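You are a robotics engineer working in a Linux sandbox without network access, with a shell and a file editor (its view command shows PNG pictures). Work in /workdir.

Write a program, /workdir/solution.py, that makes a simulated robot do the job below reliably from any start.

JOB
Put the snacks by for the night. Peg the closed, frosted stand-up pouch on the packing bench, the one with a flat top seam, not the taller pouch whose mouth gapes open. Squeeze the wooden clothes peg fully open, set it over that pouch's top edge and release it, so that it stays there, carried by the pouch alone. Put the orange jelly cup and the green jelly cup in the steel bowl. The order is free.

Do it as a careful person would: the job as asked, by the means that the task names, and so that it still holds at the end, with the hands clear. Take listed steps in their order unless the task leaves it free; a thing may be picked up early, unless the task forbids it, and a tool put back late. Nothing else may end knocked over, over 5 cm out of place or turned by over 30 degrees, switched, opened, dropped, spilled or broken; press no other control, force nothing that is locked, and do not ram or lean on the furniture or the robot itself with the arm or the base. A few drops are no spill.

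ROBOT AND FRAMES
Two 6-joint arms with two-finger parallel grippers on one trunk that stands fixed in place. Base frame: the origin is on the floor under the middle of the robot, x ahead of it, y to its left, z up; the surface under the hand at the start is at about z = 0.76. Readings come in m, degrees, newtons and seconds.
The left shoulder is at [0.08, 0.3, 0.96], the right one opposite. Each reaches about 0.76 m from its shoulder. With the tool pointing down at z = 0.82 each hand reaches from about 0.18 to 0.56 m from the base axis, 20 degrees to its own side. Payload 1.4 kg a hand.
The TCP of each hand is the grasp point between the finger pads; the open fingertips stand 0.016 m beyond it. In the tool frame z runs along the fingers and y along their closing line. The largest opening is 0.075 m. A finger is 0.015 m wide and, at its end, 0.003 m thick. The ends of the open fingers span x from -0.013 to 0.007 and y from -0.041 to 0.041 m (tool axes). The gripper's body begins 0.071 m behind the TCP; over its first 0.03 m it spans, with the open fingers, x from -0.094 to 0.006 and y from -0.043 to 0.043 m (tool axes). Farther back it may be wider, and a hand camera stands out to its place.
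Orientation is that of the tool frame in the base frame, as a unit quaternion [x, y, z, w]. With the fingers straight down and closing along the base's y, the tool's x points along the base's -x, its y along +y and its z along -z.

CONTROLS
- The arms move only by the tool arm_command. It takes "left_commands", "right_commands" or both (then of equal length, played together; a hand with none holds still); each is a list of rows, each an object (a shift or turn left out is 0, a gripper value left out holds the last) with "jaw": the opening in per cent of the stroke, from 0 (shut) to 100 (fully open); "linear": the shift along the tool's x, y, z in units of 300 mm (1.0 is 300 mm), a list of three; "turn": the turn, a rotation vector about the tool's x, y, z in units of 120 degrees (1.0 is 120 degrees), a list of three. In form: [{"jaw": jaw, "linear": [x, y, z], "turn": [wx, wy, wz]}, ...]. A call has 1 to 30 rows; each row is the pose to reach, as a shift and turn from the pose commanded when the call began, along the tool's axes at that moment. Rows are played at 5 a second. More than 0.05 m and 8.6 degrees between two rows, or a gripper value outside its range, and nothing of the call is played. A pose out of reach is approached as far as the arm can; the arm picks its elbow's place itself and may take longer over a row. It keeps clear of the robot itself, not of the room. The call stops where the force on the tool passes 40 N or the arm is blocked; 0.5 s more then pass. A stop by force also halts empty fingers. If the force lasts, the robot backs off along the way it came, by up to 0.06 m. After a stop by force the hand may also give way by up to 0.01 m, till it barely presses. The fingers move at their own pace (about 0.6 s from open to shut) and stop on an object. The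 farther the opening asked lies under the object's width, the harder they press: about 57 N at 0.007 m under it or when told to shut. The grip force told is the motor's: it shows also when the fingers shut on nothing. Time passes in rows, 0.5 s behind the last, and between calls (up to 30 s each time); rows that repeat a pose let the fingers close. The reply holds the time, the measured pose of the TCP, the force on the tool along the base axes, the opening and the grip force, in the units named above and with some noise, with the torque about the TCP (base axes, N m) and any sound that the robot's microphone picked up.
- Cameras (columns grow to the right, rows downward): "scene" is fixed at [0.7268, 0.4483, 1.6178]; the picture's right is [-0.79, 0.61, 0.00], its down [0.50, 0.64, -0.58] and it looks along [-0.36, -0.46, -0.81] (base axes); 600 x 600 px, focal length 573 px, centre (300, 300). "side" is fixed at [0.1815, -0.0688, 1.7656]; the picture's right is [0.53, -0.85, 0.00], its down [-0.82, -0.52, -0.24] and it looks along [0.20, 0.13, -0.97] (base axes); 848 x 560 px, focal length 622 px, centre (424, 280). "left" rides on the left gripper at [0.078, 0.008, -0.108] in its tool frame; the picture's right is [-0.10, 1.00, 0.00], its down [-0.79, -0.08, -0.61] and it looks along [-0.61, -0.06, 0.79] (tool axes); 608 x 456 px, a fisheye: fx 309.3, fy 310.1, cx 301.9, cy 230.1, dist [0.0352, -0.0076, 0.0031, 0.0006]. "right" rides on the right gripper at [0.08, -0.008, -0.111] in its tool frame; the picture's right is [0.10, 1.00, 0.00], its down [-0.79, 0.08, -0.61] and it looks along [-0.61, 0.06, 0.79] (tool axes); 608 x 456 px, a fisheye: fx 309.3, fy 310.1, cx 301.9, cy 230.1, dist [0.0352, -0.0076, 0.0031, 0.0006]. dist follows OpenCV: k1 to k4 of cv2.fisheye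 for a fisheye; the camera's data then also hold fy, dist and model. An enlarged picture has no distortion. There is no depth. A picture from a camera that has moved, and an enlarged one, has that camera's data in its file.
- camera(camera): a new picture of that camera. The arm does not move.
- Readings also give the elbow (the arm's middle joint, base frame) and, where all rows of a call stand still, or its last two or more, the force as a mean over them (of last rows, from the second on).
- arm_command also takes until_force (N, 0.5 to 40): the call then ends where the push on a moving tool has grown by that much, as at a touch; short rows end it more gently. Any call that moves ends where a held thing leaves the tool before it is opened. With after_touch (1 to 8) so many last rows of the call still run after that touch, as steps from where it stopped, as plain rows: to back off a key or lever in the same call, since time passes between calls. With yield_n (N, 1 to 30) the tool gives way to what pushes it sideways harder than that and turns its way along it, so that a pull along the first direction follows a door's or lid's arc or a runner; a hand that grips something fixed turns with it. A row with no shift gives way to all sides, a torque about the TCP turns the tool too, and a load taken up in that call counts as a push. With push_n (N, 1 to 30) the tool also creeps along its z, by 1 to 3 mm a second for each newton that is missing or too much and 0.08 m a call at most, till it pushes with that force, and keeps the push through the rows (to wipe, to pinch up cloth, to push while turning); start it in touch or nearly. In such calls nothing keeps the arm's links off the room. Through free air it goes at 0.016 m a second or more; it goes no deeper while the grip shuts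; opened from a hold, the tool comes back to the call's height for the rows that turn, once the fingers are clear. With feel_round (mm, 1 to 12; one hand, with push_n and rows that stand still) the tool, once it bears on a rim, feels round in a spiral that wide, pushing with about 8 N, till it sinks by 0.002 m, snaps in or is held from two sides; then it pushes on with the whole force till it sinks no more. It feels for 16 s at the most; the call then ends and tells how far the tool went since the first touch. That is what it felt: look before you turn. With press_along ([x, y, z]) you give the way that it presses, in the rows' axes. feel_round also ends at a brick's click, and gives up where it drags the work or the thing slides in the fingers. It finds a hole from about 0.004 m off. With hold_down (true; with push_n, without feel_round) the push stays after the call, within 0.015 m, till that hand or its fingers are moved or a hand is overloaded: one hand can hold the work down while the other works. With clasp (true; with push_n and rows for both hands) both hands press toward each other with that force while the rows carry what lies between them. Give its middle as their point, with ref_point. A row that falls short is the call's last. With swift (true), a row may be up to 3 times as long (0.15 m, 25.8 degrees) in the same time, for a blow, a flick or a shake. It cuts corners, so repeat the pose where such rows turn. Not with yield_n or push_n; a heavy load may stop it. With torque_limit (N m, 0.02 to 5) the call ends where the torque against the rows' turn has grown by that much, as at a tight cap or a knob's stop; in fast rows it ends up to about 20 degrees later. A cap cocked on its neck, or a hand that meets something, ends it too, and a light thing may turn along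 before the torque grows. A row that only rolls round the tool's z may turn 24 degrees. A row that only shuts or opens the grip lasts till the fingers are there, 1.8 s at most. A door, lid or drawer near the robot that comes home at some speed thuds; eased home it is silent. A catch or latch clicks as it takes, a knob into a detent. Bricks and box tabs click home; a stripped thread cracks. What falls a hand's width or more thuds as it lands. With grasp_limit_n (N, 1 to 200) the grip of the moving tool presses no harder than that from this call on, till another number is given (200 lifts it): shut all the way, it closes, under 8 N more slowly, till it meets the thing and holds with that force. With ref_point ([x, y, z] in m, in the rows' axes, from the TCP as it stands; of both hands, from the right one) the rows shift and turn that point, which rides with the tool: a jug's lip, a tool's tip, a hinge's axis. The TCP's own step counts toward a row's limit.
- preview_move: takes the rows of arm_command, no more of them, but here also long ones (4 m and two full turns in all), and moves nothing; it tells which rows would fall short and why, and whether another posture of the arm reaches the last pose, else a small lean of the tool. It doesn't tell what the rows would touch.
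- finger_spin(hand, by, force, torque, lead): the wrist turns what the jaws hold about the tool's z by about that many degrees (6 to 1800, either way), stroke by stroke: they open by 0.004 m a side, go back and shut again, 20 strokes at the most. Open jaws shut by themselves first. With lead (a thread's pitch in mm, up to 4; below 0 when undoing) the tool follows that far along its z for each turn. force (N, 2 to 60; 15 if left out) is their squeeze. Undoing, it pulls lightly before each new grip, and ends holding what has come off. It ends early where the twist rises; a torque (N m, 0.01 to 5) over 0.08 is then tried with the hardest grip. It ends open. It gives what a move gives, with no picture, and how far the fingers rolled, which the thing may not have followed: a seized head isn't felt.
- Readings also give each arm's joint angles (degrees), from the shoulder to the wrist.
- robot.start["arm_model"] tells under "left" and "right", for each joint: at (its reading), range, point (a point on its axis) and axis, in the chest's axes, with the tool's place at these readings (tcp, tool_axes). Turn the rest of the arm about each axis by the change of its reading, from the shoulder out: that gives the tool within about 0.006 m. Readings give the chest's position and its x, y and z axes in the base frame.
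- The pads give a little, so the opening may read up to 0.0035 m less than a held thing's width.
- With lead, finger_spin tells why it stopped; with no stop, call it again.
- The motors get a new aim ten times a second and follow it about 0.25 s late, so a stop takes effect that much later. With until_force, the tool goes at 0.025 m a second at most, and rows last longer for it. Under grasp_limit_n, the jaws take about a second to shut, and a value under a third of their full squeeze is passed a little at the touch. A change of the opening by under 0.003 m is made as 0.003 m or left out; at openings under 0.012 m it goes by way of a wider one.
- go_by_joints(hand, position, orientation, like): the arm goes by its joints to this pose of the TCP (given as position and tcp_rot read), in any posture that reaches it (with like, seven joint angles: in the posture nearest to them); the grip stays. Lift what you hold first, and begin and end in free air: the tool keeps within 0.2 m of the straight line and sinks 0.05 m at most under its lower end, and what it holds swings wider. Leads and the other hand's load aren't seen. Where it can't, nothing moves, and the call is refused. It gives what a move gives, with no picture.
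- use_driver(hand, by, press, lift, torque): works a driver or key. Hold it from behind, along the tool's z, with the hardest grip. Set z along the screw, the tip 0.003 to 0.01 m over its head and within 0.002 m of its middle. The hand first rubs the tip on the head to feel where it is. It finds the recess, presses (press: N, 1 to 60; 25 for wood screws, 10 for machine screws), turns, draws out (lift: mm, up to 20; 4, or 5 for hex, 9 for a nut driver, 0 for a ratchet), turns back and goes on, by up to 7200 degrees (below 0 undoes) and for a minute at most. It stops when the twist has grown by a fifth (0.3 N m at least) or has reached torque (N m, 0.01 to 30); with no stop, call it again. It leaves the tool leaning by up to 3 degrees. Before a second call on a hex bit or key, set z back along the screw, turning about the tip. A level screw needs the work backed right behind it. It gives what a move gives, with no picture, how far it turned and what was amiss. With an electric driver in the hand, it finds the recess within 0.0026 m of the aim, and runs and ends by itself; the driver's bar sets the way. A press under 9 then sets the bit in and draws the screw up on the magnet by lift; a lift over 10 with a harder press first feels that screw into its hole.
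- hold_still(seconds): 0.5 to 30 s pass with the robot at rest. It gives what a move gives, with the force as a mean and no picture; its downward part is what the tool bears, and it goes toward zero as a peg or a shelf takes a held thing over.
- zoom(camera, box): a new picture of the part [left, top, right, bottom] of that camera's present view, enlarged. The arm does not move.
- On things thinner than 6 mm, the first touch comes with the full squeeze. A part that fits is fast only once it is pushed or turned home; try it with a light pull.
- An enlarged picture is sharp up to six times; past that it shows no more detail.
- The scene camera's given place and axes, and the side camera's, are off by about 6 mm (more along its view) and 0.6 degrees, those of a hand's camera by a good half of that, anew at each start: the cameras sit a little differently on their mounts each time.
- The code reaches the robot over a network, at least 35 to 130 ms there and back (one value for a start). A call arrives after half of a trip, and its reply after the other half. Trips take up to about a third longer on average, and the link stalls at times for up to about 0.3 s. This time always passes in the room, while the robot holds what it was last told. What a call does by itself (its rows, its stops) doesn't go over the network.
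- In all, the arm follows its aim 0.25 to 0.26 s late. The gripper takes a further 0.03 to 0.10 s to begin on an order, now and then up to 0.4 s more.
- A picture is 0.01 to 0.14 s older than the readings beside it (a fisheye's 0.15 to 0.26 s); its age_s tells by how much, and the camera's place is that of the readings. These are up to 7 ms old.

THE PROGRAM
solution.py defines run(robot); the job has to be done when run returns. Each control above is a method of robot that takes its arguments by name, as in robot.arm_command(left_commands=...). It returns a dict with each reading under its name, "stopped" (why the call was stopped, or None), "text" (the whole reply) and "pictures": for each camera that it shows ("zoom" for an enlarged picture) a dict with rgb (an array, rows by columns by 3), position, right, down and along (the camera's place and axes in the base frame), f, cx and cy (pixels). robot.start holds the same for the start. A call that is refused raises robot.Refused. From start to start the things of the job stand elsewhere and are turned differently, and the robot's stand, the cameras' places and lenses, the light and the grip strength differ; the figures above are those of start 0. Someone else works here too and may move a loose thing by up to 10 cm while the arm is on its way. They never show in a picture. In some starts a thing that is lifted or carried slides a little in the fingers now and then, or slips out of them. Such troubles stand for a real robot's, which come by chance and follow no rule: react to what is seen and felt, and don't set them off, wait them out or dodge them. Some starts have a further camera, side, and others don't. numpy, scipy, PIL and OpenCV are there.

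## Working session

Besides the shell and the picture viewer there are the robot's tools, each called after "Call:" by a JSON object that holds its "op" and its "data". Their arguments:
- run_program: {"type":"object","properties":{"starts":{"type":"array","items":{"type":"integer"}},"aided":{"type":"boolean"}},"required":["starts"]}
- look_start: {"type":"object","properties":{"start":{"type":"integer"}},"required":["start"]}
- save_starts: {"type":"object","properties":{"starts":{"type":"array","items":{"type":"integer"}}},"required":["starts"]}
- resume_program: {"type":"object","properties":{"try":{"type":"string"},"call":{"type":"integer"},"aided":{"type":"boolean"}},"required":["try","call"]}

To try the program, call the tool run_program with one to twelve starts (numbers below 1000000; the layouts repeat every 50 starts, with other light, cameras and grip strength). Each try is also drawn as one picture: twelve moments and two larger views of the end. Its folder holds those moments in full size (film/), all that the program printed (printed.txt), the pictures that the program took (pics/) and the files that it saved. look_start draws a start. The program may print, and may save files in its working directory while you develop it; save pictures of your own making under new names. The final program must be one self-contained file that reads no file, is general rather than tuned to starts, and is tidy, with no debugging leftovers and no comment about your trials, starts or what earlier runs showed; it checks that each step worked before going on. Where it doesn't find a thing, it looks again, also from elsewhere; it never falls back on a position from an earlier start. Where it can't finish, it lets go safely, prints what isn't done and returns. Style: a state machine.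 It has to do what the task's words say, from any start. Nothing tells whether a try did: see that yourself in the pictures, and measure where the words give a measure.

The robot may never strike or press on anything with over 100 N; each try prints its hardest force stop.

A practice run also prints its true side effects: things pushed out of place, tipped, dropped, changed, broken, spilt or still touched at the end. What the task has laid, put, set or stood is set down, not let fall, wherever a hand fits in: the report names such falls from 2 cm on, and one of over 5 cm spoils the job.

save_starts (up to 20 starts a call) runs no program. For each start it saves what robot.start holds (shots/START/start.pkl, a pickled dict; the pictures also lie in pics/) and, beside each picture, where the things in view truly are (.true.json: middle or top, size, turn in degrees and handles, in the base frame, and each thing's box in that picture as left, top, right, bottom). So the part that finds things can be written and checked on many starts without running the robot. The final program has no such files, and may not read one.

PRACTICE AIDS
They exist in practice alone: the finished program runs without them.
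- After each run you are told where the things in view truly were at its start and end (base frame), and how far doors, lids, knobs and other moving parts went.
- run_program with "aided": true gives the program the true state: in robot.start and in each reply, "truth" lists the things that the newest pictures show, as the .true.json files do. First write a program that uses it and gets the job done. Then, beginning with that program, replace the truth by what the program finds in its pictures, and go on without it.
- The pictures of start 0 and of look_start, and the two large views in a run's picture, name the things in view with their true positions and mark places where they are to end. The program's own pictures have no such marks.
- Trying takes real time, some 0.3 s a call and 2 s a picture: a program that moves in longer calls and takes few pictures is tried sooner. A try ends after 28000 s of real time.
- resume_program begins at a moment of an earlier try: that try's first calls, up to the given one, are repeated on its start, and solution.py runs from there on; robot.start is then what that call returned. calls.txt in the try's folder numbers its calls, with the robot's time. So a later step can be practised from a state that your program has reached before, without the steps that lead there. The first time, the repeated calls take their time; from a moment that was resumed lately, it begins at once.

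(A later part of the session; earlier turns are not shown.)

```bash
cd /workdir && sed -n 291,560p src/e_job.py; cat src/z_debug.py
```

```text
    def check_peg(self):
        """Waits a little and looks whether the pouch carries the peg."""
        arm, peg = self.arm, self.places['peg']
        self.robot.hold_still(seconds=4)
        view = self.link.look(arm.name, at(peg), 0.07)
        peg = fit_peg(view, match_peg(view, peg, 0.009, PEG_ON_SEAM), (0.002, 0.002, 0.002, 2, 3, 3), PEG_ON_SEAM)[0]
        self.back_off(arm, (0.02, 0.04), (0, 0.04), (0.03, 0))
        self.go_home(arm)
        if peg_cover(view, peg, PEG_ON_SEAM) < 0.85:
            del self.places['peg']
            raise Setback('the peg has not stayed on the pouch')
        return self.next_task()

    def recover(self):
        """Frees the arms after a setback; mostly keeps a well held thing for another go."""
        self.setbacks += 1
        self.free_arms(keep=self.setbacks % 4 and not isinstance(self.trouble, BadGrip))
        return self.choose

    def give_up(self):
        """Sets down what is held and leaves the task undone."""
        self.free_arms(keep=False)
        self.given_up.append(self.task)
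        return self.next_task()

    # ---------------------------------------------------------- choosing

    def bowl_arm(self):
        return min(self.arms.values(), key=lambda arm: apart(arm.frames(HOME)[0], self.places['bowl']))

    def choose_taker(self):
        """Picks the arm that will set the peg, and the peg's slant in its hand."""
        slants = [60] if on_its_side(self.places['peg']) else range(30, 76, 5)
        options = [(self.plan.onto_pouch(arm, tail_grip(slant))[0] - abs(slant - 38) / 80, (arm, slant))
                   for arm in self.arms.values() for slant in slants]
        self.taker, self.slant = need(max(options, key=first), 'the top of the pouch is out of reach')

    def direct_grasp(self, place):
        """The arm that can take the thing straight on to its goal, with its grasp's merit and pose."""
        if self.task == 'peg':
            arm = self.taker if on_its_side(place) else self.plan.other(self.taker)
        else:
            arm = self.bowl_arm()
        return arm, *self.plan.grasp(arm, self.task, place, passing=True)

    def choose_grasp(self):
        """The arm and the tool's pose for taking the thing, by way of a relay if that is much easier."""
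        arm, merit, tool = self.direct_grasp(self.places[self.task])
        options = [(merit + 2 + self.steps / 10, (arm, tool))]
        for arm in self.arms.values():
            merit, tool = self.plan.grasp(arm, self.task, self.places[self.task])
            options.append((merit, (arm, tool)))
        return max(options, key=first)[1]

    # ---------------------------------------------------------- finding things

    def calibrate(self, arm):
        """Corrects the place of the hand's camera by where it shows the fingertips."""
        for _ in range(4):
            view = self.link.look(arm.name, at(arm.tool @ shift(0.006, 0, 0.016)), 0.058)
            tips = find_fingertips(view, arm.tool, arm.width)
            if tips is not None:
                true, rays = tips[0], tips[1] - at(view.frame)
                rays /= norm(rays, axis=1, keepdims=True)
                across = np.eye(3) - rays[:, :, None] * rays[:, None, :]
                camera = np.linalg.solve(across.sum(0), np.einsum('kij,kj->i', across, true))
                if norm(across[0] @ (true[0] - camera)) < 0.0008 and norm(camera - at(view.frame)) < 0.016:
                    self.link.offsets[arm.name] += (camera - at(view.frame)) @ arm.tool[:3, :3]
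                    return
            arm.line(shift(-0.01, 0, 0.035) @ arm.tool)

    def locate(self, name, camera, view, around=(0.5, 0.0), half=0.42):
        """A thing's pose as one camera sees it, or None."""
        tilt, height = (3, 0.012) if camera in self.arms else (0.6, 0.002)
        doubt = (0.01, 0.01, height, tilt, tilt, 5)
        if name in CUPS:
            inside = cup_in_bowl(view, name, self.places['bowl']) if 'bowl' in self.places else None
            if inside is not None:
                return inside
            fits = (fit_any_cup(self.link.look(camera, at(guess), 0.05), name, guess, doubt)
                    for guess in rough_cups(view, name, around, half)[:3])
        elif name == 'peg':
            fits = (fit_lying_peg(self.link.look(camera, at(guess), 0.06), guess, doubt)
                    for guess in rough_pegs(view, around, half))
        elif name == 'bowl':
            fits = (fit_bowl(view, guess, doubt) for guess in rough_bowls(view, around, half))
        else:
            guesses = sorted(rough_pouches(view, around, half), key=lambda guess: norm(at(guess)[:2] - around[:2]))
            closes = ((self.link.look(camera, at(guess), 0.1), guess) for guess in guesses[:3])
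            fits = (fit_pouch(close, match_pouch(close, guess, 0.045, range(0, 360, 3)), doubt)
                    for close, guess in closes)
        return next((place for place, quality in fits if quality > 0.6 and not self.plan.on_sealer(view, place)), None)

    def note(self, name, place):
        self.places[name] = settle(name, place)

    def survey(self):
        """Looks anew, with the fixed cameras, for all that stands on the bench; what is hidden keeps its place."""
        wanted = [name for name in ('bowl', 'pouch', *TASKS) if name not in self.loads()]
        for camera in self.link.fixed:
            if wanted:
                view = self.link.look(camera)
                self.plan.map_bench(view)
            for name in list(wanted):
                area = (at(self.places[name]), 0.18) if name in self.places else ()
                place = self.locate(name, camera, view, *area)
                if place is not None:
                    self.note(name, place)
                    wanted.remove(name)

    def search(self, name):
        """Looks for a thing with a hand's camera from several places, and with the fixed cameras again."""
        points = [np.r_[spot, BENCH] for spot in LOOKOUTS]
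        if name in CUPS:
            points.insert(0, at(self.places['bowl']) - BOWL_DEPTH * UP)
        for point in points:
            options = [(*self.plan.vantage(arm, point, lambda toward: 3 - 3 * toward[:, Z], (0.36, 0.42), ('bowl',)), arm)
                       for arm in self.arms.values() if arm.held is None]
            merit, tool, arm = max(options, key=first)
            if np.isfinite(merit):
                self.travel(arm, tool)
                self.survey()
                place = self.locate(name, arm.name, self.link.look(arm.name), point, 0.2)
                if place is not None:
                    self.note(name, place)
                self.go_home(arm)
            if name in self.places:
                return
        raise Setback(f'the {name} is not to be found')

    def anchor(self, name, place):
        """Takes a hand camera's word for where a thing is; a small difference applies to all known places."""
        move = (at(place) - at(self.places[name])) * [1, 1, 0]
        if norm(move) < self.drift:
            self.drift = 0.03
            for known in self.places:
                self.places[known] = pose(move) @ self.places[known]
            self.plan.map_frame = pose(move) @ self.plan.map_frame
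            for camera in self.link.fixed:
                self.link.offsets[camera] += move
        self.note(name, place)

    def track(self, arm, name, reach):
        """The pose of a cup or the peg, seen from close by."""
        known = self.places[name]
        foot, rest = footprint(name, known)
        view = self.link.look(arm.name, at(known), 0.04 + reach)
        doubt = (0.008, 0.008, 0.008, 3, 3, 4)
        if name == 'peg':
            roughs, fit = rough_pegs(view, at(foot), 0.04 + reach), lambda guess: fit_lying_peg(view, guess, doubt)
        else:
            roughs, fit = rough_cups(view, name, at(foot), 0.03 + reach), lambda guess: fit_cup(view, name, guess, doubt)
        guesses = [known, *(pose([*at(rough)[:2], BENCH], foot[:3, :3]) @ rest for rough in roughs[:1])]
        place, quality = max(map(fit, guesses), key=second)
        if quality < 0.5 or apart(place, known) > reach:
            raise Setback(f'the {name} is not where it was')
        self.anchor(name, place)
        return place

    def see_load(self, arm, depth=0.0005, slant=1.5):
        """Measures anew how the open peg sits between the fingers, with these doubts."""
        self.feel_load(arm)
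        if arm.width > TAILS_OPEN[1]:
            raise BadGrip('the peg is not fully open')
        grip = arm.held.grip @ shift((arm.held.pinch - arm.width) / TAILS_TAPER)
        guess = arm.tool @ pose(at(grip) * [1, 0, 1], tail_grip(np.degrees(np.arctan2(grip[X, X], grip[Z, X])))[:3, :3])
        view = self.link.look(arm.name, at(guess), 0.055)
        peg, quality = fit_peg(view, guess, (0.003, depth, 0.0008, 1, 1.2, slant), PEG_OPEN)
        arm.held = Held('peg', inverse(arm.tool) @ (peg if quality > 0.45 else guess), arm.width)

    def see_mouth(self, arm, reach=0.0):
        """The pose of the held peg's mouth in the seam's frame; with a reach, the pouch is sought anew."""
        peg = arm.tool @ arm.held.grip
        view = self.link.look(arm.name, (at(peg) + at(self.pouch)) / 2, 0.065 + reach)
        if reach:
            pouch, quality = fit_pouch(view, match_pouch(view, self.pouch, reach, range(-8, 9, 2)), (0.005, 0.005, 0.008, 3, 3, 3))
        else:
            pouch, quality = fit_pouch(view, match_pouch(view, self.pouch, 0.008, [0]), (0.005, 0.005, 0.003, 0.2, 0.5, 1))
        if quality < 0.35:
            raise Setback('the pouch is not where it was')
        self.pouch = pouch
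        self.anchor('pouch', pouch)
        return inverse(pouch @ SEAM) @ peg @ MOUTH

    # ---------------------------------------------------------- moving and holding

    def travel(self, arm, goal):
        joints = goal if goal.ndim == 1 else arm.solve(goal)[0]
        stopped = arm.follow(self.plan.route(arm, joints), 1.0 if arm.held is None else 0.7)
        if stopped:
            raise Setback(f'the {arm.name} arm stopped: {stopped}')

    def go_home(self, arm):
        if norm(arm.joints - HOME) > 4:
            self.travel(arm, HOME)

    def back_off(self, arm, *moves):
        """Makes the first of these moves (back along the fingers, up) that is within reach."""
        for back, up in moves:
            goal = shift(z=up) @ arm.tool @ shift(z=-back)
            if arm.solve(goal)[1] > 1:
                arm.line(goal, 0.3)
                return

    def free_arms(self, keep):
        """Takes both arms out of the way, the empty one first."""
        for arm in sorted(self.arms.values(), key=lambda arm: arm.held is not None):
            if arm.held is not None and not self.bears(arm):
                arm.held = None
            if arm.held is None and arm.width < 0.02:
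                arm.grip(0.044)
            if self.plan.clearance(arm, arm.joints, arm.width) < 0.015:
                passing = arm.held is None and self.loads()
                self.back_off(arm, *([(0.06, 0)] if passing else []), (0.01, 0.04), (0, 0.03), (0.04, 0))
            if arm.held is not None and not keep:
                self.set_down(arm)
            self.go_home(arm)

    def dab(self, across, drop):
        """One stroke of the peg, that much farther across the seam and lower than the last.

        Returns where its mouth is then seen, across and above the seam, and its height by the readings.
        """
        arm, mouth = self.arm, self.arm.held.grip @ MOUTH
        stopped = arm.stroke(mouth, across * (self.pouch @ SEAM)[:3, Y] - drop * UP)
        if stopped:
            raise Setback(f'the {arm.name} arm stopped: {stopped}')
        if abs(arm.width - arm.held.pinch) > 0.00035:
            self.back_off(arm, (0, 0.03))
            raise Slide
        return *at(self.see_mouth(arm))[1:], at(arm.tool @ mouth)[Z]

    def loads(self):
        return [arm.held.name for arm in self.arms.values() if arm.held is not None]

    def bears(self, arm):
        least, most = GRIP_WIDTH[arm.held.name]
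        return least < arm.width < most

    def feel_load(self, arm):
        if not self.bears(arm):
            raise Setback(f'the {arm.held.name} is not in the {arm.name} hand')

    def release(self, arm, width):
        arm.grip(width)
        arm.held = None

    def set_down(self, arm):
        name = arm.held.name
        found = self.plan.onto_bench(arm, lambda place: self.direct_grasp(place)[1])
        tool = need(found, f'no place to set the {name} down')
        self.travel(arm, shift(z=0.05) @ tool)
        arm.place(shift(z=0.015) @ tool)
        arm.line(shift(z=-0.003) @ tool, 0.2)
        self.note(name, arm.tool @ arm.held.grip)
        self.release(arm, OPENING[name])
        self.back_off(arm, (0.02, 0.03), (0, 0.04))


def run(robot):
    Job(robot).run()


# ---- development hooks
import functools, pickle, time as _time, traceback
np.set_printoptions(precision=1, suppress=True, linewidth=200)
_S = dict(n=0, truth=None, link=None, pic=0)
def _true(name):
    key = dict(green='jelly cup', orange='jelly cup', peg='clothes peg', pouch='green wafer roll pouch', bowl='steel mixing bowl')[name]
    return [t for t in (_S['truth'] or []) if t['name'] == key]
class _Spy:
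    def __init__(s, r): s.r = r; s.start = r.start; s.Refused = r.Refused
    def __getattr__(s, k):
        f = getattr(s.r, k)
        def g(**kw):
            o = f(**kw); _S['n'] += 1
            if 'truth' in o and o.get('pictures'): _S['truth'] = o['truth']
            if o.get('pictures'): _S['cam'] = kw['camera']
            if o.get('stopped'): print('   STOP', o['stopped'])
            if 'sound' in o.get('text', '') or 'heard' in o.get('text', ''): print('   SOUND', [l for l in o['text'].split('\n') if 'sound' in l or 'heard' in l])
            return o
        return g
def _wrap_fit(fname, pieces, name):
    f = globals()[fname]
    def g(view, *a, **k):
        place, q = f(view, *a, **k)
        nm = a[0] if name is None else name
        cam = _S.get('cam'); txt = ''
        T = _true(nm)
        if T and 'yaw' in T[0]:
            t = min(T, key=lambda t: norm(np.array(t['centre']) - at(place)))
            dz = dict(green=0.011, orange=0.011, peg=-0.003, pouch=-0.0245, bowl=-0.045)[nm]
            txt = f" err {(at(place) + [0, 0, dz] - t['centre']) * 1000} yaw {(heading(place) - t['yaw'] + 180) % 360 - 180:.1f} ttilt {t['tilt']}"
        if cam in ('left', 'right'):
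            txt += f" intool {at(inverse(_S['link'].arms[cam].tool) @ place) * 1000} up {place[2, :3] * 57.3}"
        _S['pic'] += 1
        print(f"  [{_S['n']}] #{_S['pic']} {cam} {nm} q={q:.2f} at {at(place) * 1000}{txt}")
        if cam not in ('left', 'right') and q > 0.8: return place, q
        im = np.ascontiguousarray((view.rgb[..., ::-1] * 255).astype(np.uint8))
        P = pieces(a, k)
        pts = carry(place, outline(view, P, place, 0.0015 if nm != 'bowl' else 0.008) if P else np.r_[ROLL_ENDS, grid(np.linspace(-.065, .065, 40), [0], [0.0545]).T])
        for u in view.project(pts).clip(-5000, 5000): cv2.circle(im, np.int32(np.round(u * 8)), 10, (0, 0, 255), -1, cv2.LINE_AA, 3)
        cv2.imwrite(f"fit{_S['pic']:03d}_{cam}_{nm}_{q:.2f}.jpg", im)
        if cam in ('left', 'right') or q < 0.6:
            pickle.dump(dict(f=fname, data=view.data, frame=view.frame, gain=_S['link'].gains[cam], a=a, k=k, out=(place, q), truth=T, tool=_S['link'].arms[cam].tool if cam in ('left', 'right') else None), open(f"fit{_S['pic']:03d}.pkl", 'wb'))
        return place, q
    globals()[fname] = g
_wrap_fit('fit_cup', lambda a, k: CUP, None)
_wrap_fit('fit_peg', lambda a, k: peg_slats(a[2] if len(a) > 2 else 0), 'peg')
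_wrap_fit('fit_lying_peg', lambda a, k: peg_slats(), 'peg')
_wrap_fit('fit_bowl', lambda a, k: [circle(BOWL_RIM, count=72)], 'bowl')
_wrap_fit('fit_pouch', lambda a, k: None, 'pouch')
def _wrap(cls, name, after=None):
    f = getattr(cls, name)
    @functools.wraps(f)
    def g(s, *a, **k):
        if after is None: print(f"[{_S['n']}] t={s.link.readings['time']} {name.upper()} {s.todo} {s.arm and s.arm.name}")
        o = f(s, *a, **k)
        if after: print(f"  [{_S['n']}] {name}", after(s, a, o))
        return o
    setattr(cls, name, g)
for _n in ('prepare', 'choose', 'inspect', 'take', 'relay', 'put_in_bowl', 'hand_over', 'squeeze', 'hover', 'feel_edge', 'straddle', 'let_go', 'check_peg', 'recover', 'give_up', 'search'):
    if hasattr(Job, _n): _wrap(Job, _n)
_wrap(Arm, 'grip', lambda s, a, o: f"{s.name} {a} -> {o} F={s.link.readings[s.name + '_grasp_force']}")
_wrap(Arm, 'line', lambda s, a, o: f"{s.name} left {untwist(inverse(s.tool) @ a[0]) * [1000, 1000, 1000, 1, 1, 1]} F={s.link.readings[s.name + '_contact_force']} w={s.width}")
_wrap(Job, 'calibrate', lambda s, a, o: s.link.offsets[a[0].name] * 1000)
_wrap(Job, 'dab', lambda s, a, o: f'{np.array(a) * 1000} -> {np.array(o) * 1000} edge {(s.edge or 0) * 1000:.1f}')
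_wrap(Job, 'choose_taker', lambda s, a, o: f'{s.taker.name} {s.slant}')
for _n in ('into_bowl', 'onto_bench', 'vantage'): _wrap(Planner, _n, lambda s, a, o: f'{a[0].name} {o[0]:.2f}')
def _mouth(s, a, o):
    txt = f"{at(o) * 1000} tip {o[Y, X] * 57.3:.1f} lean {o[X, X] * 57.3:.1f} skew {o[Y, Y] * 57.3:.1f} w={a[0].width}"
    j, p = [t for t in _S['truth'] or [] if t['name'] == 'clothes peg jaw'], _true('pouch')
    if j and p and 'yaw' in p[0]:
        F = shift(*p[0]['centre']) @ turn(Z, p[0]['yaw'])
        if F[:3, X] @ s.pouch[:3, X] < 0: F = F @ turn(Z, 180)
        tv = carry(inverse(F @ shift(z=0.0255) @ SEAM), [j[0]['pivot']])[0] - [0, 0, 0.036]
        ev = at(o @ inverse(MOUTH)) - [0, 0, 0.036]
        txt += f" | pivot est {ev * 1000} true {tv * 1000} jaw {j[0]['now']} ptilt {p[0]['tilt']}"
    elif p: txt += ' SOFT' * ('yaw' not in p[0])
    return txt
_wrap(Job, 'see_mouth', _mouth)
_fe = fork_evidence
def fork_evidence(v, p):
    o = _fe(v, p); print(f'  fork {o:.3f}'); return o
def run(robot):
    import io, contextlib
    with open('log.txt', 'w', buffering=1) as log, contextlib.redirect_stdout(log):
        job = Job(_Spy(robot)); _S['link'] = job.link
        if os.environ.get('X') or os.path.exists('/workdir/todo.txt'): job.todo = open('/workdir/todo.txt').read().split()
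        try: job.run()
        except Exception: traceback.print_exc(file=log)
    L = open('log.txt').read().split('\n')
    print('\n'.join(l[:150] for l in L if l and not l.startswith(('[', '  [', '  fork', '   SOUND')))[-500:])
import os
```

```bash
cd /workdir && cat src/b_vision.py
```

```text
# ------------------------------------------------------------------ seeing

COLOURS = {  # ranges of hue, saturation and value
    'green': ((118, 170), (0.42, 1), (0.12, 1)),
    'orange': ((12, 36), (0.42, 1), (0.12, 1)),
    'wood': ((30, 55), (0.21, 0.8), (0.12, 1)),
    'rolls': ((62, 116), (0.25, 1), (0.15, 1)),
    'teal': ((165, 195), (0.25, 0.7), (0.2, 1)),
    'bench': ((196, 216), (0.33, 1), (0.2, 1)),
    'grey': ((0, 360), (0, 0.3), (0, 1)),
}
BENCH_BLUE = np.array([0.59, 1.0, 1.26])


class Lens:
    """A camera's place and projection."""

    def __init__(self, picture):
        self.data = picture
        self.size = np.array(picture['rgb'].shape[1::-1])
        self.frame = pose(picture['position'], np.stack([picture[k] for k in ('right', 'down', 'along')], 1))

    def project(self, points):
        local = (np.asarray(points) - at(self.frame)) @ self.frame[:3, :3]
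        radius = norm(local[..., :2], axis=-1, keepdims=True) + 1e-12
        angle = np.minimum(np.arctan2(radius, local[..., 2:]), 1.5)
        if self.data.get('model') == 'fisheye':
            spread = angle * np.polyval([*self.data['dist'][::-1], 1], angle ** 2)
        else:
            spread = np.tan(angle)
        focal = [self.data['f'], self.data.get('fy', self.data['f'])]
        centre = [self.data['cx'] - 0.5, self.data['cy'] - 0.5]
        return local[..., :2] / radius * spread * focal + centre

    def scale(self, point):
        """Pixels per metre at a point."""
        return self.data['f'] / norm(point - at(self.frame))

    def shows(self, points):
        pixels = self.project(points)
        return ((pixels > 1) & (pixels < self.size - 2)).all(-1)


class View(Lens):
    """A picture with its camera."""

    def __init__(self, picture, gain=1.0):
        super().__init__(picture)
        self.rgb = cv2.GaussianBlur(np.float32(picture['rgb'] * gain / 255), (0, 0), 0.7).clip(0, 1)
        self.hsv = cv2.cvtColor(self.rgb, cv2.COLOR_RGB2HSV)

    def read(self, image, points):
        """The image's values where the points appear, zero outside the picture."""
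        pixels = np.moveaxis(self.project(points), -1, 0)[::-1]
        return map_coordinates(image, pixels, np.float32, order=1)

    def flatten(self, image, frame, half, step):
        """The image laid onto a square in the frame's xy plane."""
        ticks = np.arange(-round(half / step), round(half / step) + 1) * step
        x, y = np.meshgrid(ticks, ticks)
        return self.read(image, carry(frame, np.stack([x, y, 0 * x], -1)))

    def colour(self, name):
        low, high = np.array(COLOURS[name], float).T
        return cv2.inRange(self.hsv, low, high) // 255


def white_balance(picture):
    """Gains that bring the bench's blue close to its usual hue."""
    view = View(picture)
    blue = view.rgb[cv2.inRange(view.hsv, (185, 0.3, 0.35), (225, 0.8, 1)) > 0]
    if len(blue) < 1000:
        return np.ones(3)
    blue = np.median(blue, 0)
    return (BENCH_BLUE * blue[1] / blue) ** 0.85


def disc(radius):
    return cv2.getStructuringElement(cv2.MORPH_ELLIPSE, (2 * int(round(radius)) + 1,) * 2)


def grow(mask, pixels):
    return cv2.dilate(mask.astype(np.uint8), disc(pixels))


def sharpen(view, mask):
    """Moves a mask's edge to halfway between the colours on either side of it."""
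    inside, outside = cv2.erode(mask, disc(2)), 1 - grow(mask, 3)
    unlike = []
    for part in (inside, outside):
        colour = cv2.GaussianBlur(view.rgb * part[..., None], (0, 0), 3)
        weight = cv2.GaussianBlur(np.float32(part), (0, 0), 3)[..., None] + 1e-9
        unlike.append(norm(view.rgb - colour / weight, axis=-1))
    return inside | (1 - outside) & (unlike[0] < unlike[1])


def blobs(view, colour, height, around, half, step=0.001):
    """Patches of a colour on a level plane, as (pose, length, width, area)."""
    plane = shift(around[0], around[1], height)
    flat = (view.flatten(view.colour(colour), plane, half, step) > 0.5).astype(np.uint8)
    flat = cv2.morphologyEx(flat, cv2.MORPH_CLOSE, np.ones((3, 3)))
    for contour in cv2.findContours(flat, cv2.RETR_EXTERNAL, cv2.CHAIN_APPROX_SIMPLE)[0]:
        (column, row), sides, angle = cv2.minAreaRect(contour)
        place = plane @ shift(column * step - half, row * step - half)
        yield (place @ turn(Z, angle + 90 * (sides[1] > sides[0])), max(sides) * step,
               min(sides) * step, cv2.contourArea(contour) * step ** 2)


def stencil(flat, points, step):
    """For each spot of a flattened image, the image's mean over the points laid around that spot."""
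    cells = np.round(np.asarray(points)[:, :2] / step).astype(int)
    border, size = abs(cells).max(), len(flat)
    padded = np.pad(flat, border)
    return sum(padded[row:row + size, column:column + size] for column, row in cells + border) / len(cells)


def peaks(votes, least, spacing, step):
    """Up to three highest spots of a flattened image, as (shift from its middle, row, column)."""
    votes, middle = np.float32(votes), len(votes) // 2
    for _ in range(3):
        row, column = np.unravel_index(votes.argmax(), votes.shape)
        if votes[row, column] > least:
            yield shift((column - middle) * step, (row - middle) * step), row, column
        cv2.circle(votes, (int(column), int(row)), round(spacing / step), 0, -1)


def outline(view, pieces, frame, spacing):
    """Points, in the body's frame, on the outline of a body made of convex pieces."""
    flats = [view.project(carry(frame, piece)).astype(np.float32) for piece in pieces]
    hulls = [cv2.convexHull(flat, returnPoints=False)[:, 0] for flat in flats]
    result = []
    for k, (piece, hull) in enumerate(zip(pieces, hulls)):
        points = np.concatenate([np.linspace(a, b, int(norm(b - a) / spacing) + 1, endpoint=False)
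                                 for a, b in zip(piece[hull], piece[np.roll(hull, 1)])])
        others = [flats[j][hulls[j]] for j in range(len(pieces)) if j != k]
        result += [point for point, pixel in zip(points, view.project(carry(frame, points)))
                   if all(cv2.pointPolygonTest(other, tuple(pixel), True) < -1 for other in others)]
    return np.array(result)


def soften(errors):
    """Residuals whose squares grow only slowly for outliers."""
    return np.sign(errors) * np.sqrt(np.log1p(errors ** 2))


def refine(residuals, start):
    """Least squares on parameters that are counted in their own standard deviations."""
    def total(x):
        return np.r_[residuals(x), x]

    def slope(x):
        return np.stack([(total(x + d) - total(x - d)) / 0.02 for d in 0.01 * np.eye(len(x))], 1)

    return least_squares(total, start, slope, method='lm', max_nfev=25).x


def fit_outline(view, mask, hidden, pieces, guess, doubt, grain=0.0004):
    """Moves a body until its outline lies on the mask's edge.

    doubt: how far the guess may be off, as a twist in the body's frame.
    Returns the pose and the share of the outline that agrees with the picture.
    """
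    mask = mask.astype(np.uint8)
    edge = (cv2.distanceTransform(1 - mask, cv2.DIST_L2, 0) - cv2.distanceTransform(mask, cv2.DIST_L2, 0)
            + mask - 0.5) / view.scale(at(guess))
    grain = max(grain, 0.8 / view.scale(at(guess)))
    step, doubt = np.zeros(6), np.array(doubt, float)
    for tolerance in (8 * grain, 3 * grain, grain, grain):
        frame = guess @ twist(step * doubt)
        every = outline(view, pieces, frame, 3 * grain)
        placed = carry(frame, every)
        points = every[view.shows(placed) & (view.read(hidden, placed) < 0.5)]
        if len(points) < 12:
            return guess, 0.0

        def errors(step):
            return view.read(edge, carry(guess @ twist(step * doubt), points))

        step = refine(lambda step: 12 / np.sqrt(len(points)) * soften(errors(step) / tolerance), step)
    agreeing = np.sum(abs(errors(step)) < 2 * grain)
    return guess @ twist(step * doubt), agreeing / max(len(points), 0.5 * len(every))


def rough_cups(view, colour, around, half):
    """Patches that may be the cup: vivid, or amid bare bench. The likeliest first."""
    middle, rated = grid(*[np.linspace(-0.012, 0.012, 7)] * 2, [0.012]).T, []
    for place, length, width, area in blobs(view, colour, BENCH + 0.008, around, half):
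        if 0.018 < length < 0.06 and width > 0.013 and area > 0.0002 and area > 0.55 * length * width:
            cup = pose([*at(place)[:2], BENCH])
            vivid = np.percentile(view.read(view.hsv[..., 1], carry(cup, middle)), 85)
            rated.append((2 * vivid + view.read(view.colour('bench'), carry(cup, circle(0.035))).mean(), cup))
    return [cup for rating, cup in sorted(rated, key=first, reverse=True) if rating > 1.25]


def rough_pegs(view, around, half, step=0.002):
    """Wooden bars of the peg's length, the likeliest first."""
    plane = shift(around[0], around[1], BENCH + PEG_HALF[Z])
    wood = view.flatten(view.colour('wood') * (view.rgb[..., 1] - view.rgb[..., 2]), plane, half, step)
    wood = np.minimum(wood, 0.18) / 0.18
    bare = stencil(view.flatten(view.colour('bench'), plane, half, step), circle(0.045, count=16), step)
    thirds = [grid(middle + np.array([-0.008, 0, 0.008]), (-0.002, 0.002), [0]).T for middle in (-0.023, 0, 0.023)]
    flanks = [grid(np.linspace(-0.03, 0.03, 5), [side], [0]).T for side in (-0.018, 0.018)]
    flanks += [grid(end * np.array([0.042, 0.048, 0.054]), [0], [0]).T for end in (-1, 1)]
    turns = turn(Z, np.arange(0, 180, 7.5))
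    votes = np.array([np.min([stencil(wood, carry(turned, part), step) for part in thirds], 0)
                      - 0.5 * np.sum([stencil(wood, carry(turned, part), step) for part in flanks], 0)
                      for turned in turns])
    return [plane @ spot @ turns[votes[:, row, column].argmax()]
            for spot, row, column in peaks(votes.max(0) * (0.4 + bare), 0.15, 0.04, step)]


def rough_pouches(view, around, half):
    return [pose([*at(place)[:2], BENCH + ROLLS_HEIGHT]) for place, length, width, area
            in blobs(view, 'rolls', BENCH + 0.065, around, half, 0.002) if area > 0.0012 and length < 0.25]


def rough_bowls(view, around, half, step=0.004):
    """The circle on the rim's level that is grey inside and coloured outside."""
    plane, grey = shift(around[0], around[1], BENCH + BOWL_HEIGHT), view.colour('grey')
    inside, outside = (view.flatten(image, plane, half + BOWL_RIM, step) for image in (grey, 1 - grey))
    votes = np.mean([stencil(inside, [0.92 * point], step) * stencil(outside, [1.08 * point], step)
                     for point in circle(BOWL_RIM)], 0)
    return [plane @ spot for spot, row, column in peaks(votes, 0.35, 0.1, step)][:1]


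def cup_in_bowl(view, colour, bowl, step=0.002):
    """Where a patch of the cup's colour lies on the steel of the bowl's bottom, or None."""
    plane = bowl @ shift(z=0.01 - BOWL_DEPTH)
    sight = at(view.frame) - at(plane)
    if sight[Z] < 0.9 * norm(sight[:2]):
        return None
    jelly, steel = (view.flatten(view.colour(name), plane, 0.1, step) for name in (colour, 'grey'))
    votes = stencil(jelly, np.r_[circle(0.004, count=4), circle(0.008, count=8)], step)
    votes *= stencil(steel, circle(0.028, count=16), step)
    return next((plane @ spot @ shift(z=-0.01) for spot, row, column in peaks(votes, 0.25, 0.02, step)
                 if norm(at(spot)) < 0.065), None)


def find_sealer(views):
    """The middle of the sealer's teal base, or None."""
    base = SEALER_HALF * grid(np.linspace(-1, 1, 12), (-1, 0, 1), (-1, 0, 1)).T
    lever = carry(SEALER_LEVER, grid(np.linspace(-0.05, 0.15, 10), (-0.015, 0, 0.015), (-0.01, 0.01)).T)
    x, y = grid(np.arange(0.5, 1.0, 0.01), np.arange(-0.7, 0.0, 0.01))
    places = shift(x, y, BENCH + SEALER_HALF[Z])
    points = carry(places, np.r_[base, lever])
    votes = sum(view.read(view.colour('teal') - view.colour('bench').astype(np.float32), points).mean(1)
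                for view in views)
    return places[votes.argmax()] if votes.max() > 0.1 else None


def fit_cup(view, colour, guess, doubt):
    scale = view.scale(at(guess))
    near = np.zeros(view.rgb.shape[:2], np.uint8)
    cv2.circle(near, np.int32(view.project(at(guess) + 0.008 * UP)), int(0.03 * scale), 1, -1)
    body = cv2.morphologyEx(view.colour(colour) & near, cv2.MORPH_CLOSE, disc(0.002 * scale))
    body = binary_fill_holes(body)
    near = grow(body, 0.004 * scale)
    mask = binary_fill_holes(body | near & (view.rgb[..., 0] > 0.62 * view.rgb[..., 2]))
    return fit_outline(view, mask, 0 * near, CUP, guess, doubt, 0.0005)


def fit_any_cup(view, colour, foot, doubt):
    """Fits the cup standing on its flange or, if that fits badly, in the other ways it can rest."""
    upright, lying, inverted = RESTS[colour]
    place, quality = fit_cup(view, colour, foot @ upright, doubt)
    if quality > 0.8:
        return place, quality
    guesses = [foot @ inverted, *(foot @ turn(Z, np.arange(0, 360, 45)) @ lying)]
    tipped = max((fit_cup(view, colour, guess, np.r_[doubt[:3], 10, 3, 10]) for guess in guesses), key=second)
    return tipped if tipped[1] > quality + 0.15 else (place, quality)


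def fit_bowl(view, guess, doubt):
    grey = cv2.morphologyEx(view.colour('grey'), cv2.MORPH_CLOSE, disc(0.004 * view.scale(at(guess))))
    return fit_outline(view, grey, 0 * grey, [circle(BOWL_RIM, count=72)], guess, doubt, 0.0015)


def wood_masks(view, scale):
    """Where the peg is, and where something dark may hide it."""
    wood = cv2.morphologyEx(view.colour('wood'), cv2.MORPH_OPEN, disc(0.0003 * scale))
    wood = binary_fill_holes(sharpen(view, wood))
    return wood, cv2.erode(np.uint8(~wood & (view.hsv[..., 2] < 0.4)), disc(0.0007 * scale))


def fit_peg(view, guess, doubt, opening=0.0):
    wood, hidden = wood_masks(view, view.scale(at(guess)))
    return fit_outline(view, wood, hidden, peg_slats(opening), guess, doubt, 0.0003)


def fit_lying_peg(view, guess, doubt):
    """Fits the peg on the bench, whose blue also sets off the shaded sides."""
    scale = view.scale(at(guess))
    wood, hidden = wood_masks(view, scale)
    whole = grow(wood, 0.012 * scale) & (view.rgb[..., 0] > 0.75 * view.rgb[..., 2])
    whole = binary_fill_holes(cv2.morphologyEx(whole, cv2.MORPH_CLOSE, disc(0.0012 * scale)))
    nearer = pose(0.07 * (at(view.frame) - at(guess))) @ guess
    return max((fit_outline(view, mask, hidden & ~mask, peg_slats(), start, doubt, 0.0003)
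                for mask, start in ((whole, guess), (whole, nearer), (wood, guess))), key=second)


def fork_evidence(view, peg):
    """Above zero if the gap between the peg's tails shows at its -x end, below if at its +x end."""
    facing = np.sign(carry(inverse(peg), [at(view.frame)])[0, Y]) * PEG_HALF[Y]

    def shade(along, across):
        points = carry(peg, grid(along, [facing], across).T)
        red, blue = (np.log(view.read(view.rgb[..., channel], points) + 0.05) for channel in (0, 2))
        return np.stack([red, 2 * (red - blue)], 1)

    oddness = []
    for end in (-1, 1):
        wood = np.median(shade(end * np.linspace(0.006, 0.014, 9), (-0.004, -0.003, 0.003, 0.004)), 0)
        gap = shade(end * np.linspace(0.02, 0.034, 15), (-0.002, -0.0015, -0.001, 0.001, 0.0015, 0.002))
        oddness.append(norm(gap - wood, axis=1).mean())
    return oddness[0] - oddness[1]


def orient_peg(view, peg):
    """The same pose with the peg's mouth and hinge the right way round."""
    ways = [peg @ turn(Z, yaw) @ turn(X, roll) for roll in (0, 90) for yaw in (0, 180)]
    return max(ways, key=lambda way: fork_evidence(view, way))


def match_peg(view, guess, reach, opening=0.0):
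    """Slides the peg across the line of sight to where it covers the most wood."""
    scale = view.scale(at(guess))
    wood, hidden = wood_masks(view, scale)
    score = np.where(wood, 1, np.where(hidden, 0, -1)).astype(np.float32)
    best = -np.inf, guess
    ticks = np.arange(-reach, reach + 1e-6, 0.0015)
    moves = grid(ticks, ticks, [0]).T @ view.frame[:3, :3].T
    for angle in (-8, -4, 0, 4, 8):
        turned = guess @ turn(Y, angle)
        inside = np.concatenate([(slat[:, None] + slat[None]).reshape(-1, 3) / 2 for slat in peg_slats(opening)])
        inside = 0.8 * inside + 0.2 * inside * [1, 0, 1]
        outside = grid(np.linspace(-0.04, 0.04, 11), [0], (-0.012, 0.012)).T
        outside = np.r_[outside, grid((-0.042, 0.042), [0], np.linspace(-0.005, 0.005, 5)).T]
        votes = sum(sign * view.read(score, carry(turned, points) + moves[:, None]).mean(1)
                    for sign, points in ((1, inside), (-0.6, outside)))
        if votes.max() > best[0]:
            best = votes.max(), pose(moves[votes.argmax()]) @ turned
    return best[1]


def peg_cover(view, peg, opening, up_to=0.032):
    """The share of both slats that shows as wood, from the tails up to that far beyond the hinge."""
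    middles = [carry(turn(Y, -side * opening / 2), grid(np.linspace(-0.02, up_to, 14), [0], [0.004 * side]).T)
               for side in (1, -1)]
    return view.read(np.float32(wood_masks(view, view.scale(at(peg)))[0]), carry(peg, np.concatenate(middles))).mean()


def find_fingertips(view, tool, width):
    """Where the corners of both fingertips appear, near where they should be; or None."""
    blue, green, red = view.rgb[..., 2], view.rgb[..., 1], view.rgb[..., 0]
    brightness = view.hsv[..., 2] + 3 * np.maximum(np.maximum(red, green) - blue - 0.04, 0)
    half, step, tips = 0.016, 0.0001, []
    for side in (-1, 1):
        plane = tool @ shift(0.006, side * (width / 2 + 0.0016), 0.016) @ turn(Y, -31)
        flat = view.flatten(brightness, plane, half, step)
        dark = np.uint8(flat < np.mean(np.percentile(flat, (2, 60))))
        labels = cv2.connectedComponents(cv2.morphologyEx(dark, cv2.MORPH_OPEN, disc(3)))[1]
        base = labels[:, 0][labels[:, 0] > 0]
        if not len(base):
            return None
        rows, columns = np.nonzero(labels == np.bincount(base).argmax())
        seen = np.array([columns.max(), rows[columns > columns.max() - 8].mean()]) * step - half
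        tips.append((at(plane), at(plane @ shift(*seen))))
    return np.swapaxes(tips, 0, 1)


def ring_likeness(view, frame, half, step):
    """How much each spot of a square in the frame's xy plane looks like the end of a wafer roll."""
    flat = view.flatten(view.rgb[..., 1] - 0.6 * view.rgb[..., 2], frame, half, step)
    ticks = np.arange(-round(0.006 / step), round(0.006 / step) + 1) * step
    radius = np.hypot(*np.meshgrid(ticks, ticks))
    hole, wall = radius < 0.0031, (radius > 0.0039) & (radius < 0.006)

    def mean(image, where):
        return cv2.filter2D(image, -1, np.float32(where / where.sum()))

    variance = np.maximum(mean(flat ** 2, hole | wall) - mean(flat, hole | wall) ** 2, 0)
    return (mean(flat, wall) - mean(flat, hole)) / (2.2 * np.sqrt(variance + 1.5e-4))


def match_pouch(view, guess, reach, headings, step=0.0005):
    """Slides and turns the pattern of roll ends around a guess to where it fits best."""
    border = round(0.045 / step)
    likeness = cv2.dilate(ring_likeness(view, guess, reach + 0.045, step), disc(0.0012 / step))
    turns = turn(Z, np.array(headings))
    votes = np.array([stencil(likeness, carry(turned, ROLL_ENDS), step)[border:-border, border:-border]
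                      for turned in turns])
    spot, row, column = next(peaks(votes.max(0), -np.inf, reach, step))
    return guess @ spot @ turns[votes[:, row, column].argmax()]


def fit_pouch(view, guess, doubt, step=0.0002):
    """Refines the pouch's pose on its roll ends; returns it and the share of them that agree."""
    x, doubt = np.zeros(6), np.array(doubt, float)
    for reach in (0.003, 0.002, 0.0015):
        frame, count, ends, spots = guess @ twist(x * doubt), round(reach / step), [], []
        for end in ROLL_ENDS:
            likeness = ring_likeness(view, frame @ pose(end), reach + 0.006, step)[30:-30, 30:-30]
            row, column = np.unravel_index(likeness.argmax(), likeness.shape)
            if likeness.max() > 0.5:
                ends.append(end)
                spots.append(end + [(column - count) * step, (row - count) * step, 0])
        if len(ends) < 5:
            return guess, 0.0
        pixels = view.project(carry(frame, spots))

        def errors(x):
            return (view.project(carry(guess @ twist(x * doubt), ends)) - pixels) / view.scale(at(guess))

        x = refine(lambda x: 4 * soften(errors(x).ravel() / (0.25 * reach)), x)
    return guess @ twist(x * doubt), np.sum(norm(errors(x), axis=1) < 0.0007) / len(ROLL_ENDS)
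```

```bash
cd /workdir && ls runs | tail -8; grep -nE "^\[|^[a-z]|STOP|SOUND" runs/067_start4/log.txt | cut -c1-150 | head -80
```

```text
062_start4
063_start4
064_start0
065_start4
066_start0
067_start0
067_start13
067_start4
1:[0] t=0.0 PREPARE ['green', 'orange', 'peg'] None
6:[4] t=5.3 CHOOSE ['green', 'orange', 'peg'] None
12:[9] t=5.3 INSPECT ['green', 'orange', 'peg'] None
21:[18] t=10.4 TAKE ['green', 'orange', 'peg'] right
43:[35] t=32.6 PUT_IN_BOWL ['green', 'orange', 'peg'] right
55:[47] t=60.0 CHOOSE ['green', 'orange', 'peg'] right
60:[51] t=60.0 CHOOSE ['orange', 'peg'] right
65:[55] t=60.0 INSPECT ['orange', 'peg'] right
73:[62] t=67.4 TAKE ['orange', 'peg'] right
90:[76] t=90.3 PUT_IN_BOWL ['orange', 'peg'] right
92:   STOP stopped in row 8 (right hand): the held thing left the tool; the commanded pose is now the measured one
93:put_in_bowl: the right arm stopped: stopped in row 8 (right hand): the held thing left the tool; the commanded pose is now the measured one
94:[77] t=95.2 RECOVER ['orange', 'peg'] right
96:[79] t=101.3 CHOOSE ['orange', 'peg'] right
101:[83] t=101.3 INSPECT ['orange', 'peg'] right
109:[90] t=106.7 TAKE ['orange', 'peg'] right
121:[100] t=121.8 PUT_IN_BOWL ['orange', 'peg'] right
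132:[112] t=149.8 CHOOSE ['orange', 'peg'] right
136:[115] t=149.8 CHOOSE ['peg'] right
140:[118] t=149.8 INSPECT ['peg'] right
153:[125] t=157.4 TAKE ['peg'] left
172:[139] t=178.5 HAND_OVER ['peg'] left
190:hand_over: the fingers have not got the tails well
191:[158] t=206.1 RECOVER ['peg'] left
194:[162] t=218.3 CHOOSE ['peg'] left
197:[164] t=218.3 HAND_OVER ['peg'] left
206:hand_over: the peg is not to be seen in the hand
207:[174] t=237.6 RECOVER ['peg'] left
209:[177] t=248.9 CHOOSE ['peg'] left
212:[179] t=248.9 HAND_OVER ['peg'] left
222:   STOP stopped in row 3 (right hand): the held thing left the tool; the commanded pose is now the measured one
223:   SOUND ['heard: thud']
225:hand_over: the fingers have not got the tails well
226:[191] t=268.6 RECOVER ['peg'] left
229:[195] t=280.5 CHOOSE ['peg'] left
232:[197] t=280.5 HAND_OVER ['peg'] left
241:hand_over: the peg is not to be seen in the hand
242:[208] t=302.1 RECOVER ['peg'] left
249:[217] t=327.8 CHOOSE ['peg'] left
253:[220] t=327.8 INSPECT ['peg'] left
266:[227] t=332.9 TAKE ['peg'] left
281:[238] t=353.3 HAND_OVER ['peg'] left
290:   SOUND ['heard: thud']
292:   STOP stopped in row 1 (right hand): the held thing left the tool; the commanded pose is now the measured one
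295:[252] t=376.2 SQUEEZE ['peg'] right
298:squeeze: the peg is not in the right hand
299:[254] t=378.6 RECOVER ['peg'] right
301:[257] t=388.6 CHOOSE ['peg'] right
305:[260] t=388.6 INSPECT ['peg'] right
318:[267] t=394.8 TAKE ['peg'] left
334:   SOUND ['heard: thud']
337:[282] t=420.0 SQUEEZE ['peg'] right
339:   SOUND ['heard: thud']
342:[285] t=422.5 CHOOSE ['peg'] right
345:[287] t=422.5 HOVER ['peg'] right
346:hover: the top of the pouch is out of reach
347:[287] t=422.5 RECOVER ['peg'] right
353:[293] t=438.1 CHOOSE ['peg'] right
357:[296] t=438.1 INSPECT ['peg'] right
370:[303] t=444.8 TAKE ['peg'] right
389:   SOUND ['heard: thud']
392:[319] t=468.8 SQUEEZE ['peg'] right
394:   SOUND ['heard: thud']
397:[322] t=471.2 CHOOSE ['peg'] right
400:[324] t=471.2 HOVER ['peg'] right
401:hover: the top of the pouch is out of reach
402:[324] t=471.2 RECOVER ['peg'] right
408:[330] t=484.6 CHOOSE ['peg'] right
412:[333] t=484.6 INSPECT ['peg'] right
425:[340] t=490.4 TAKE ['peg'] right
444:   SOUND ['heard: thud']
447:[356] t=514.7 SQUEEZE ['peg'] right
449:   SOUND ['heard: thud']
452:[359] t=517.1 CHOOSE ['peg'] right
455:[361] t=517.1 HOVER ['peg'] right
456:hover: the top of the pouch is out of reach
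457:[361] t=517.1 RECOVER ['peg'] right
464:[368] t=534.2 CHOOSE ['peg'] right
468:[371] t=534.2 INSPECT ['peg'] right
481:[378] t=539.9 TAKE ['peg'] left
```

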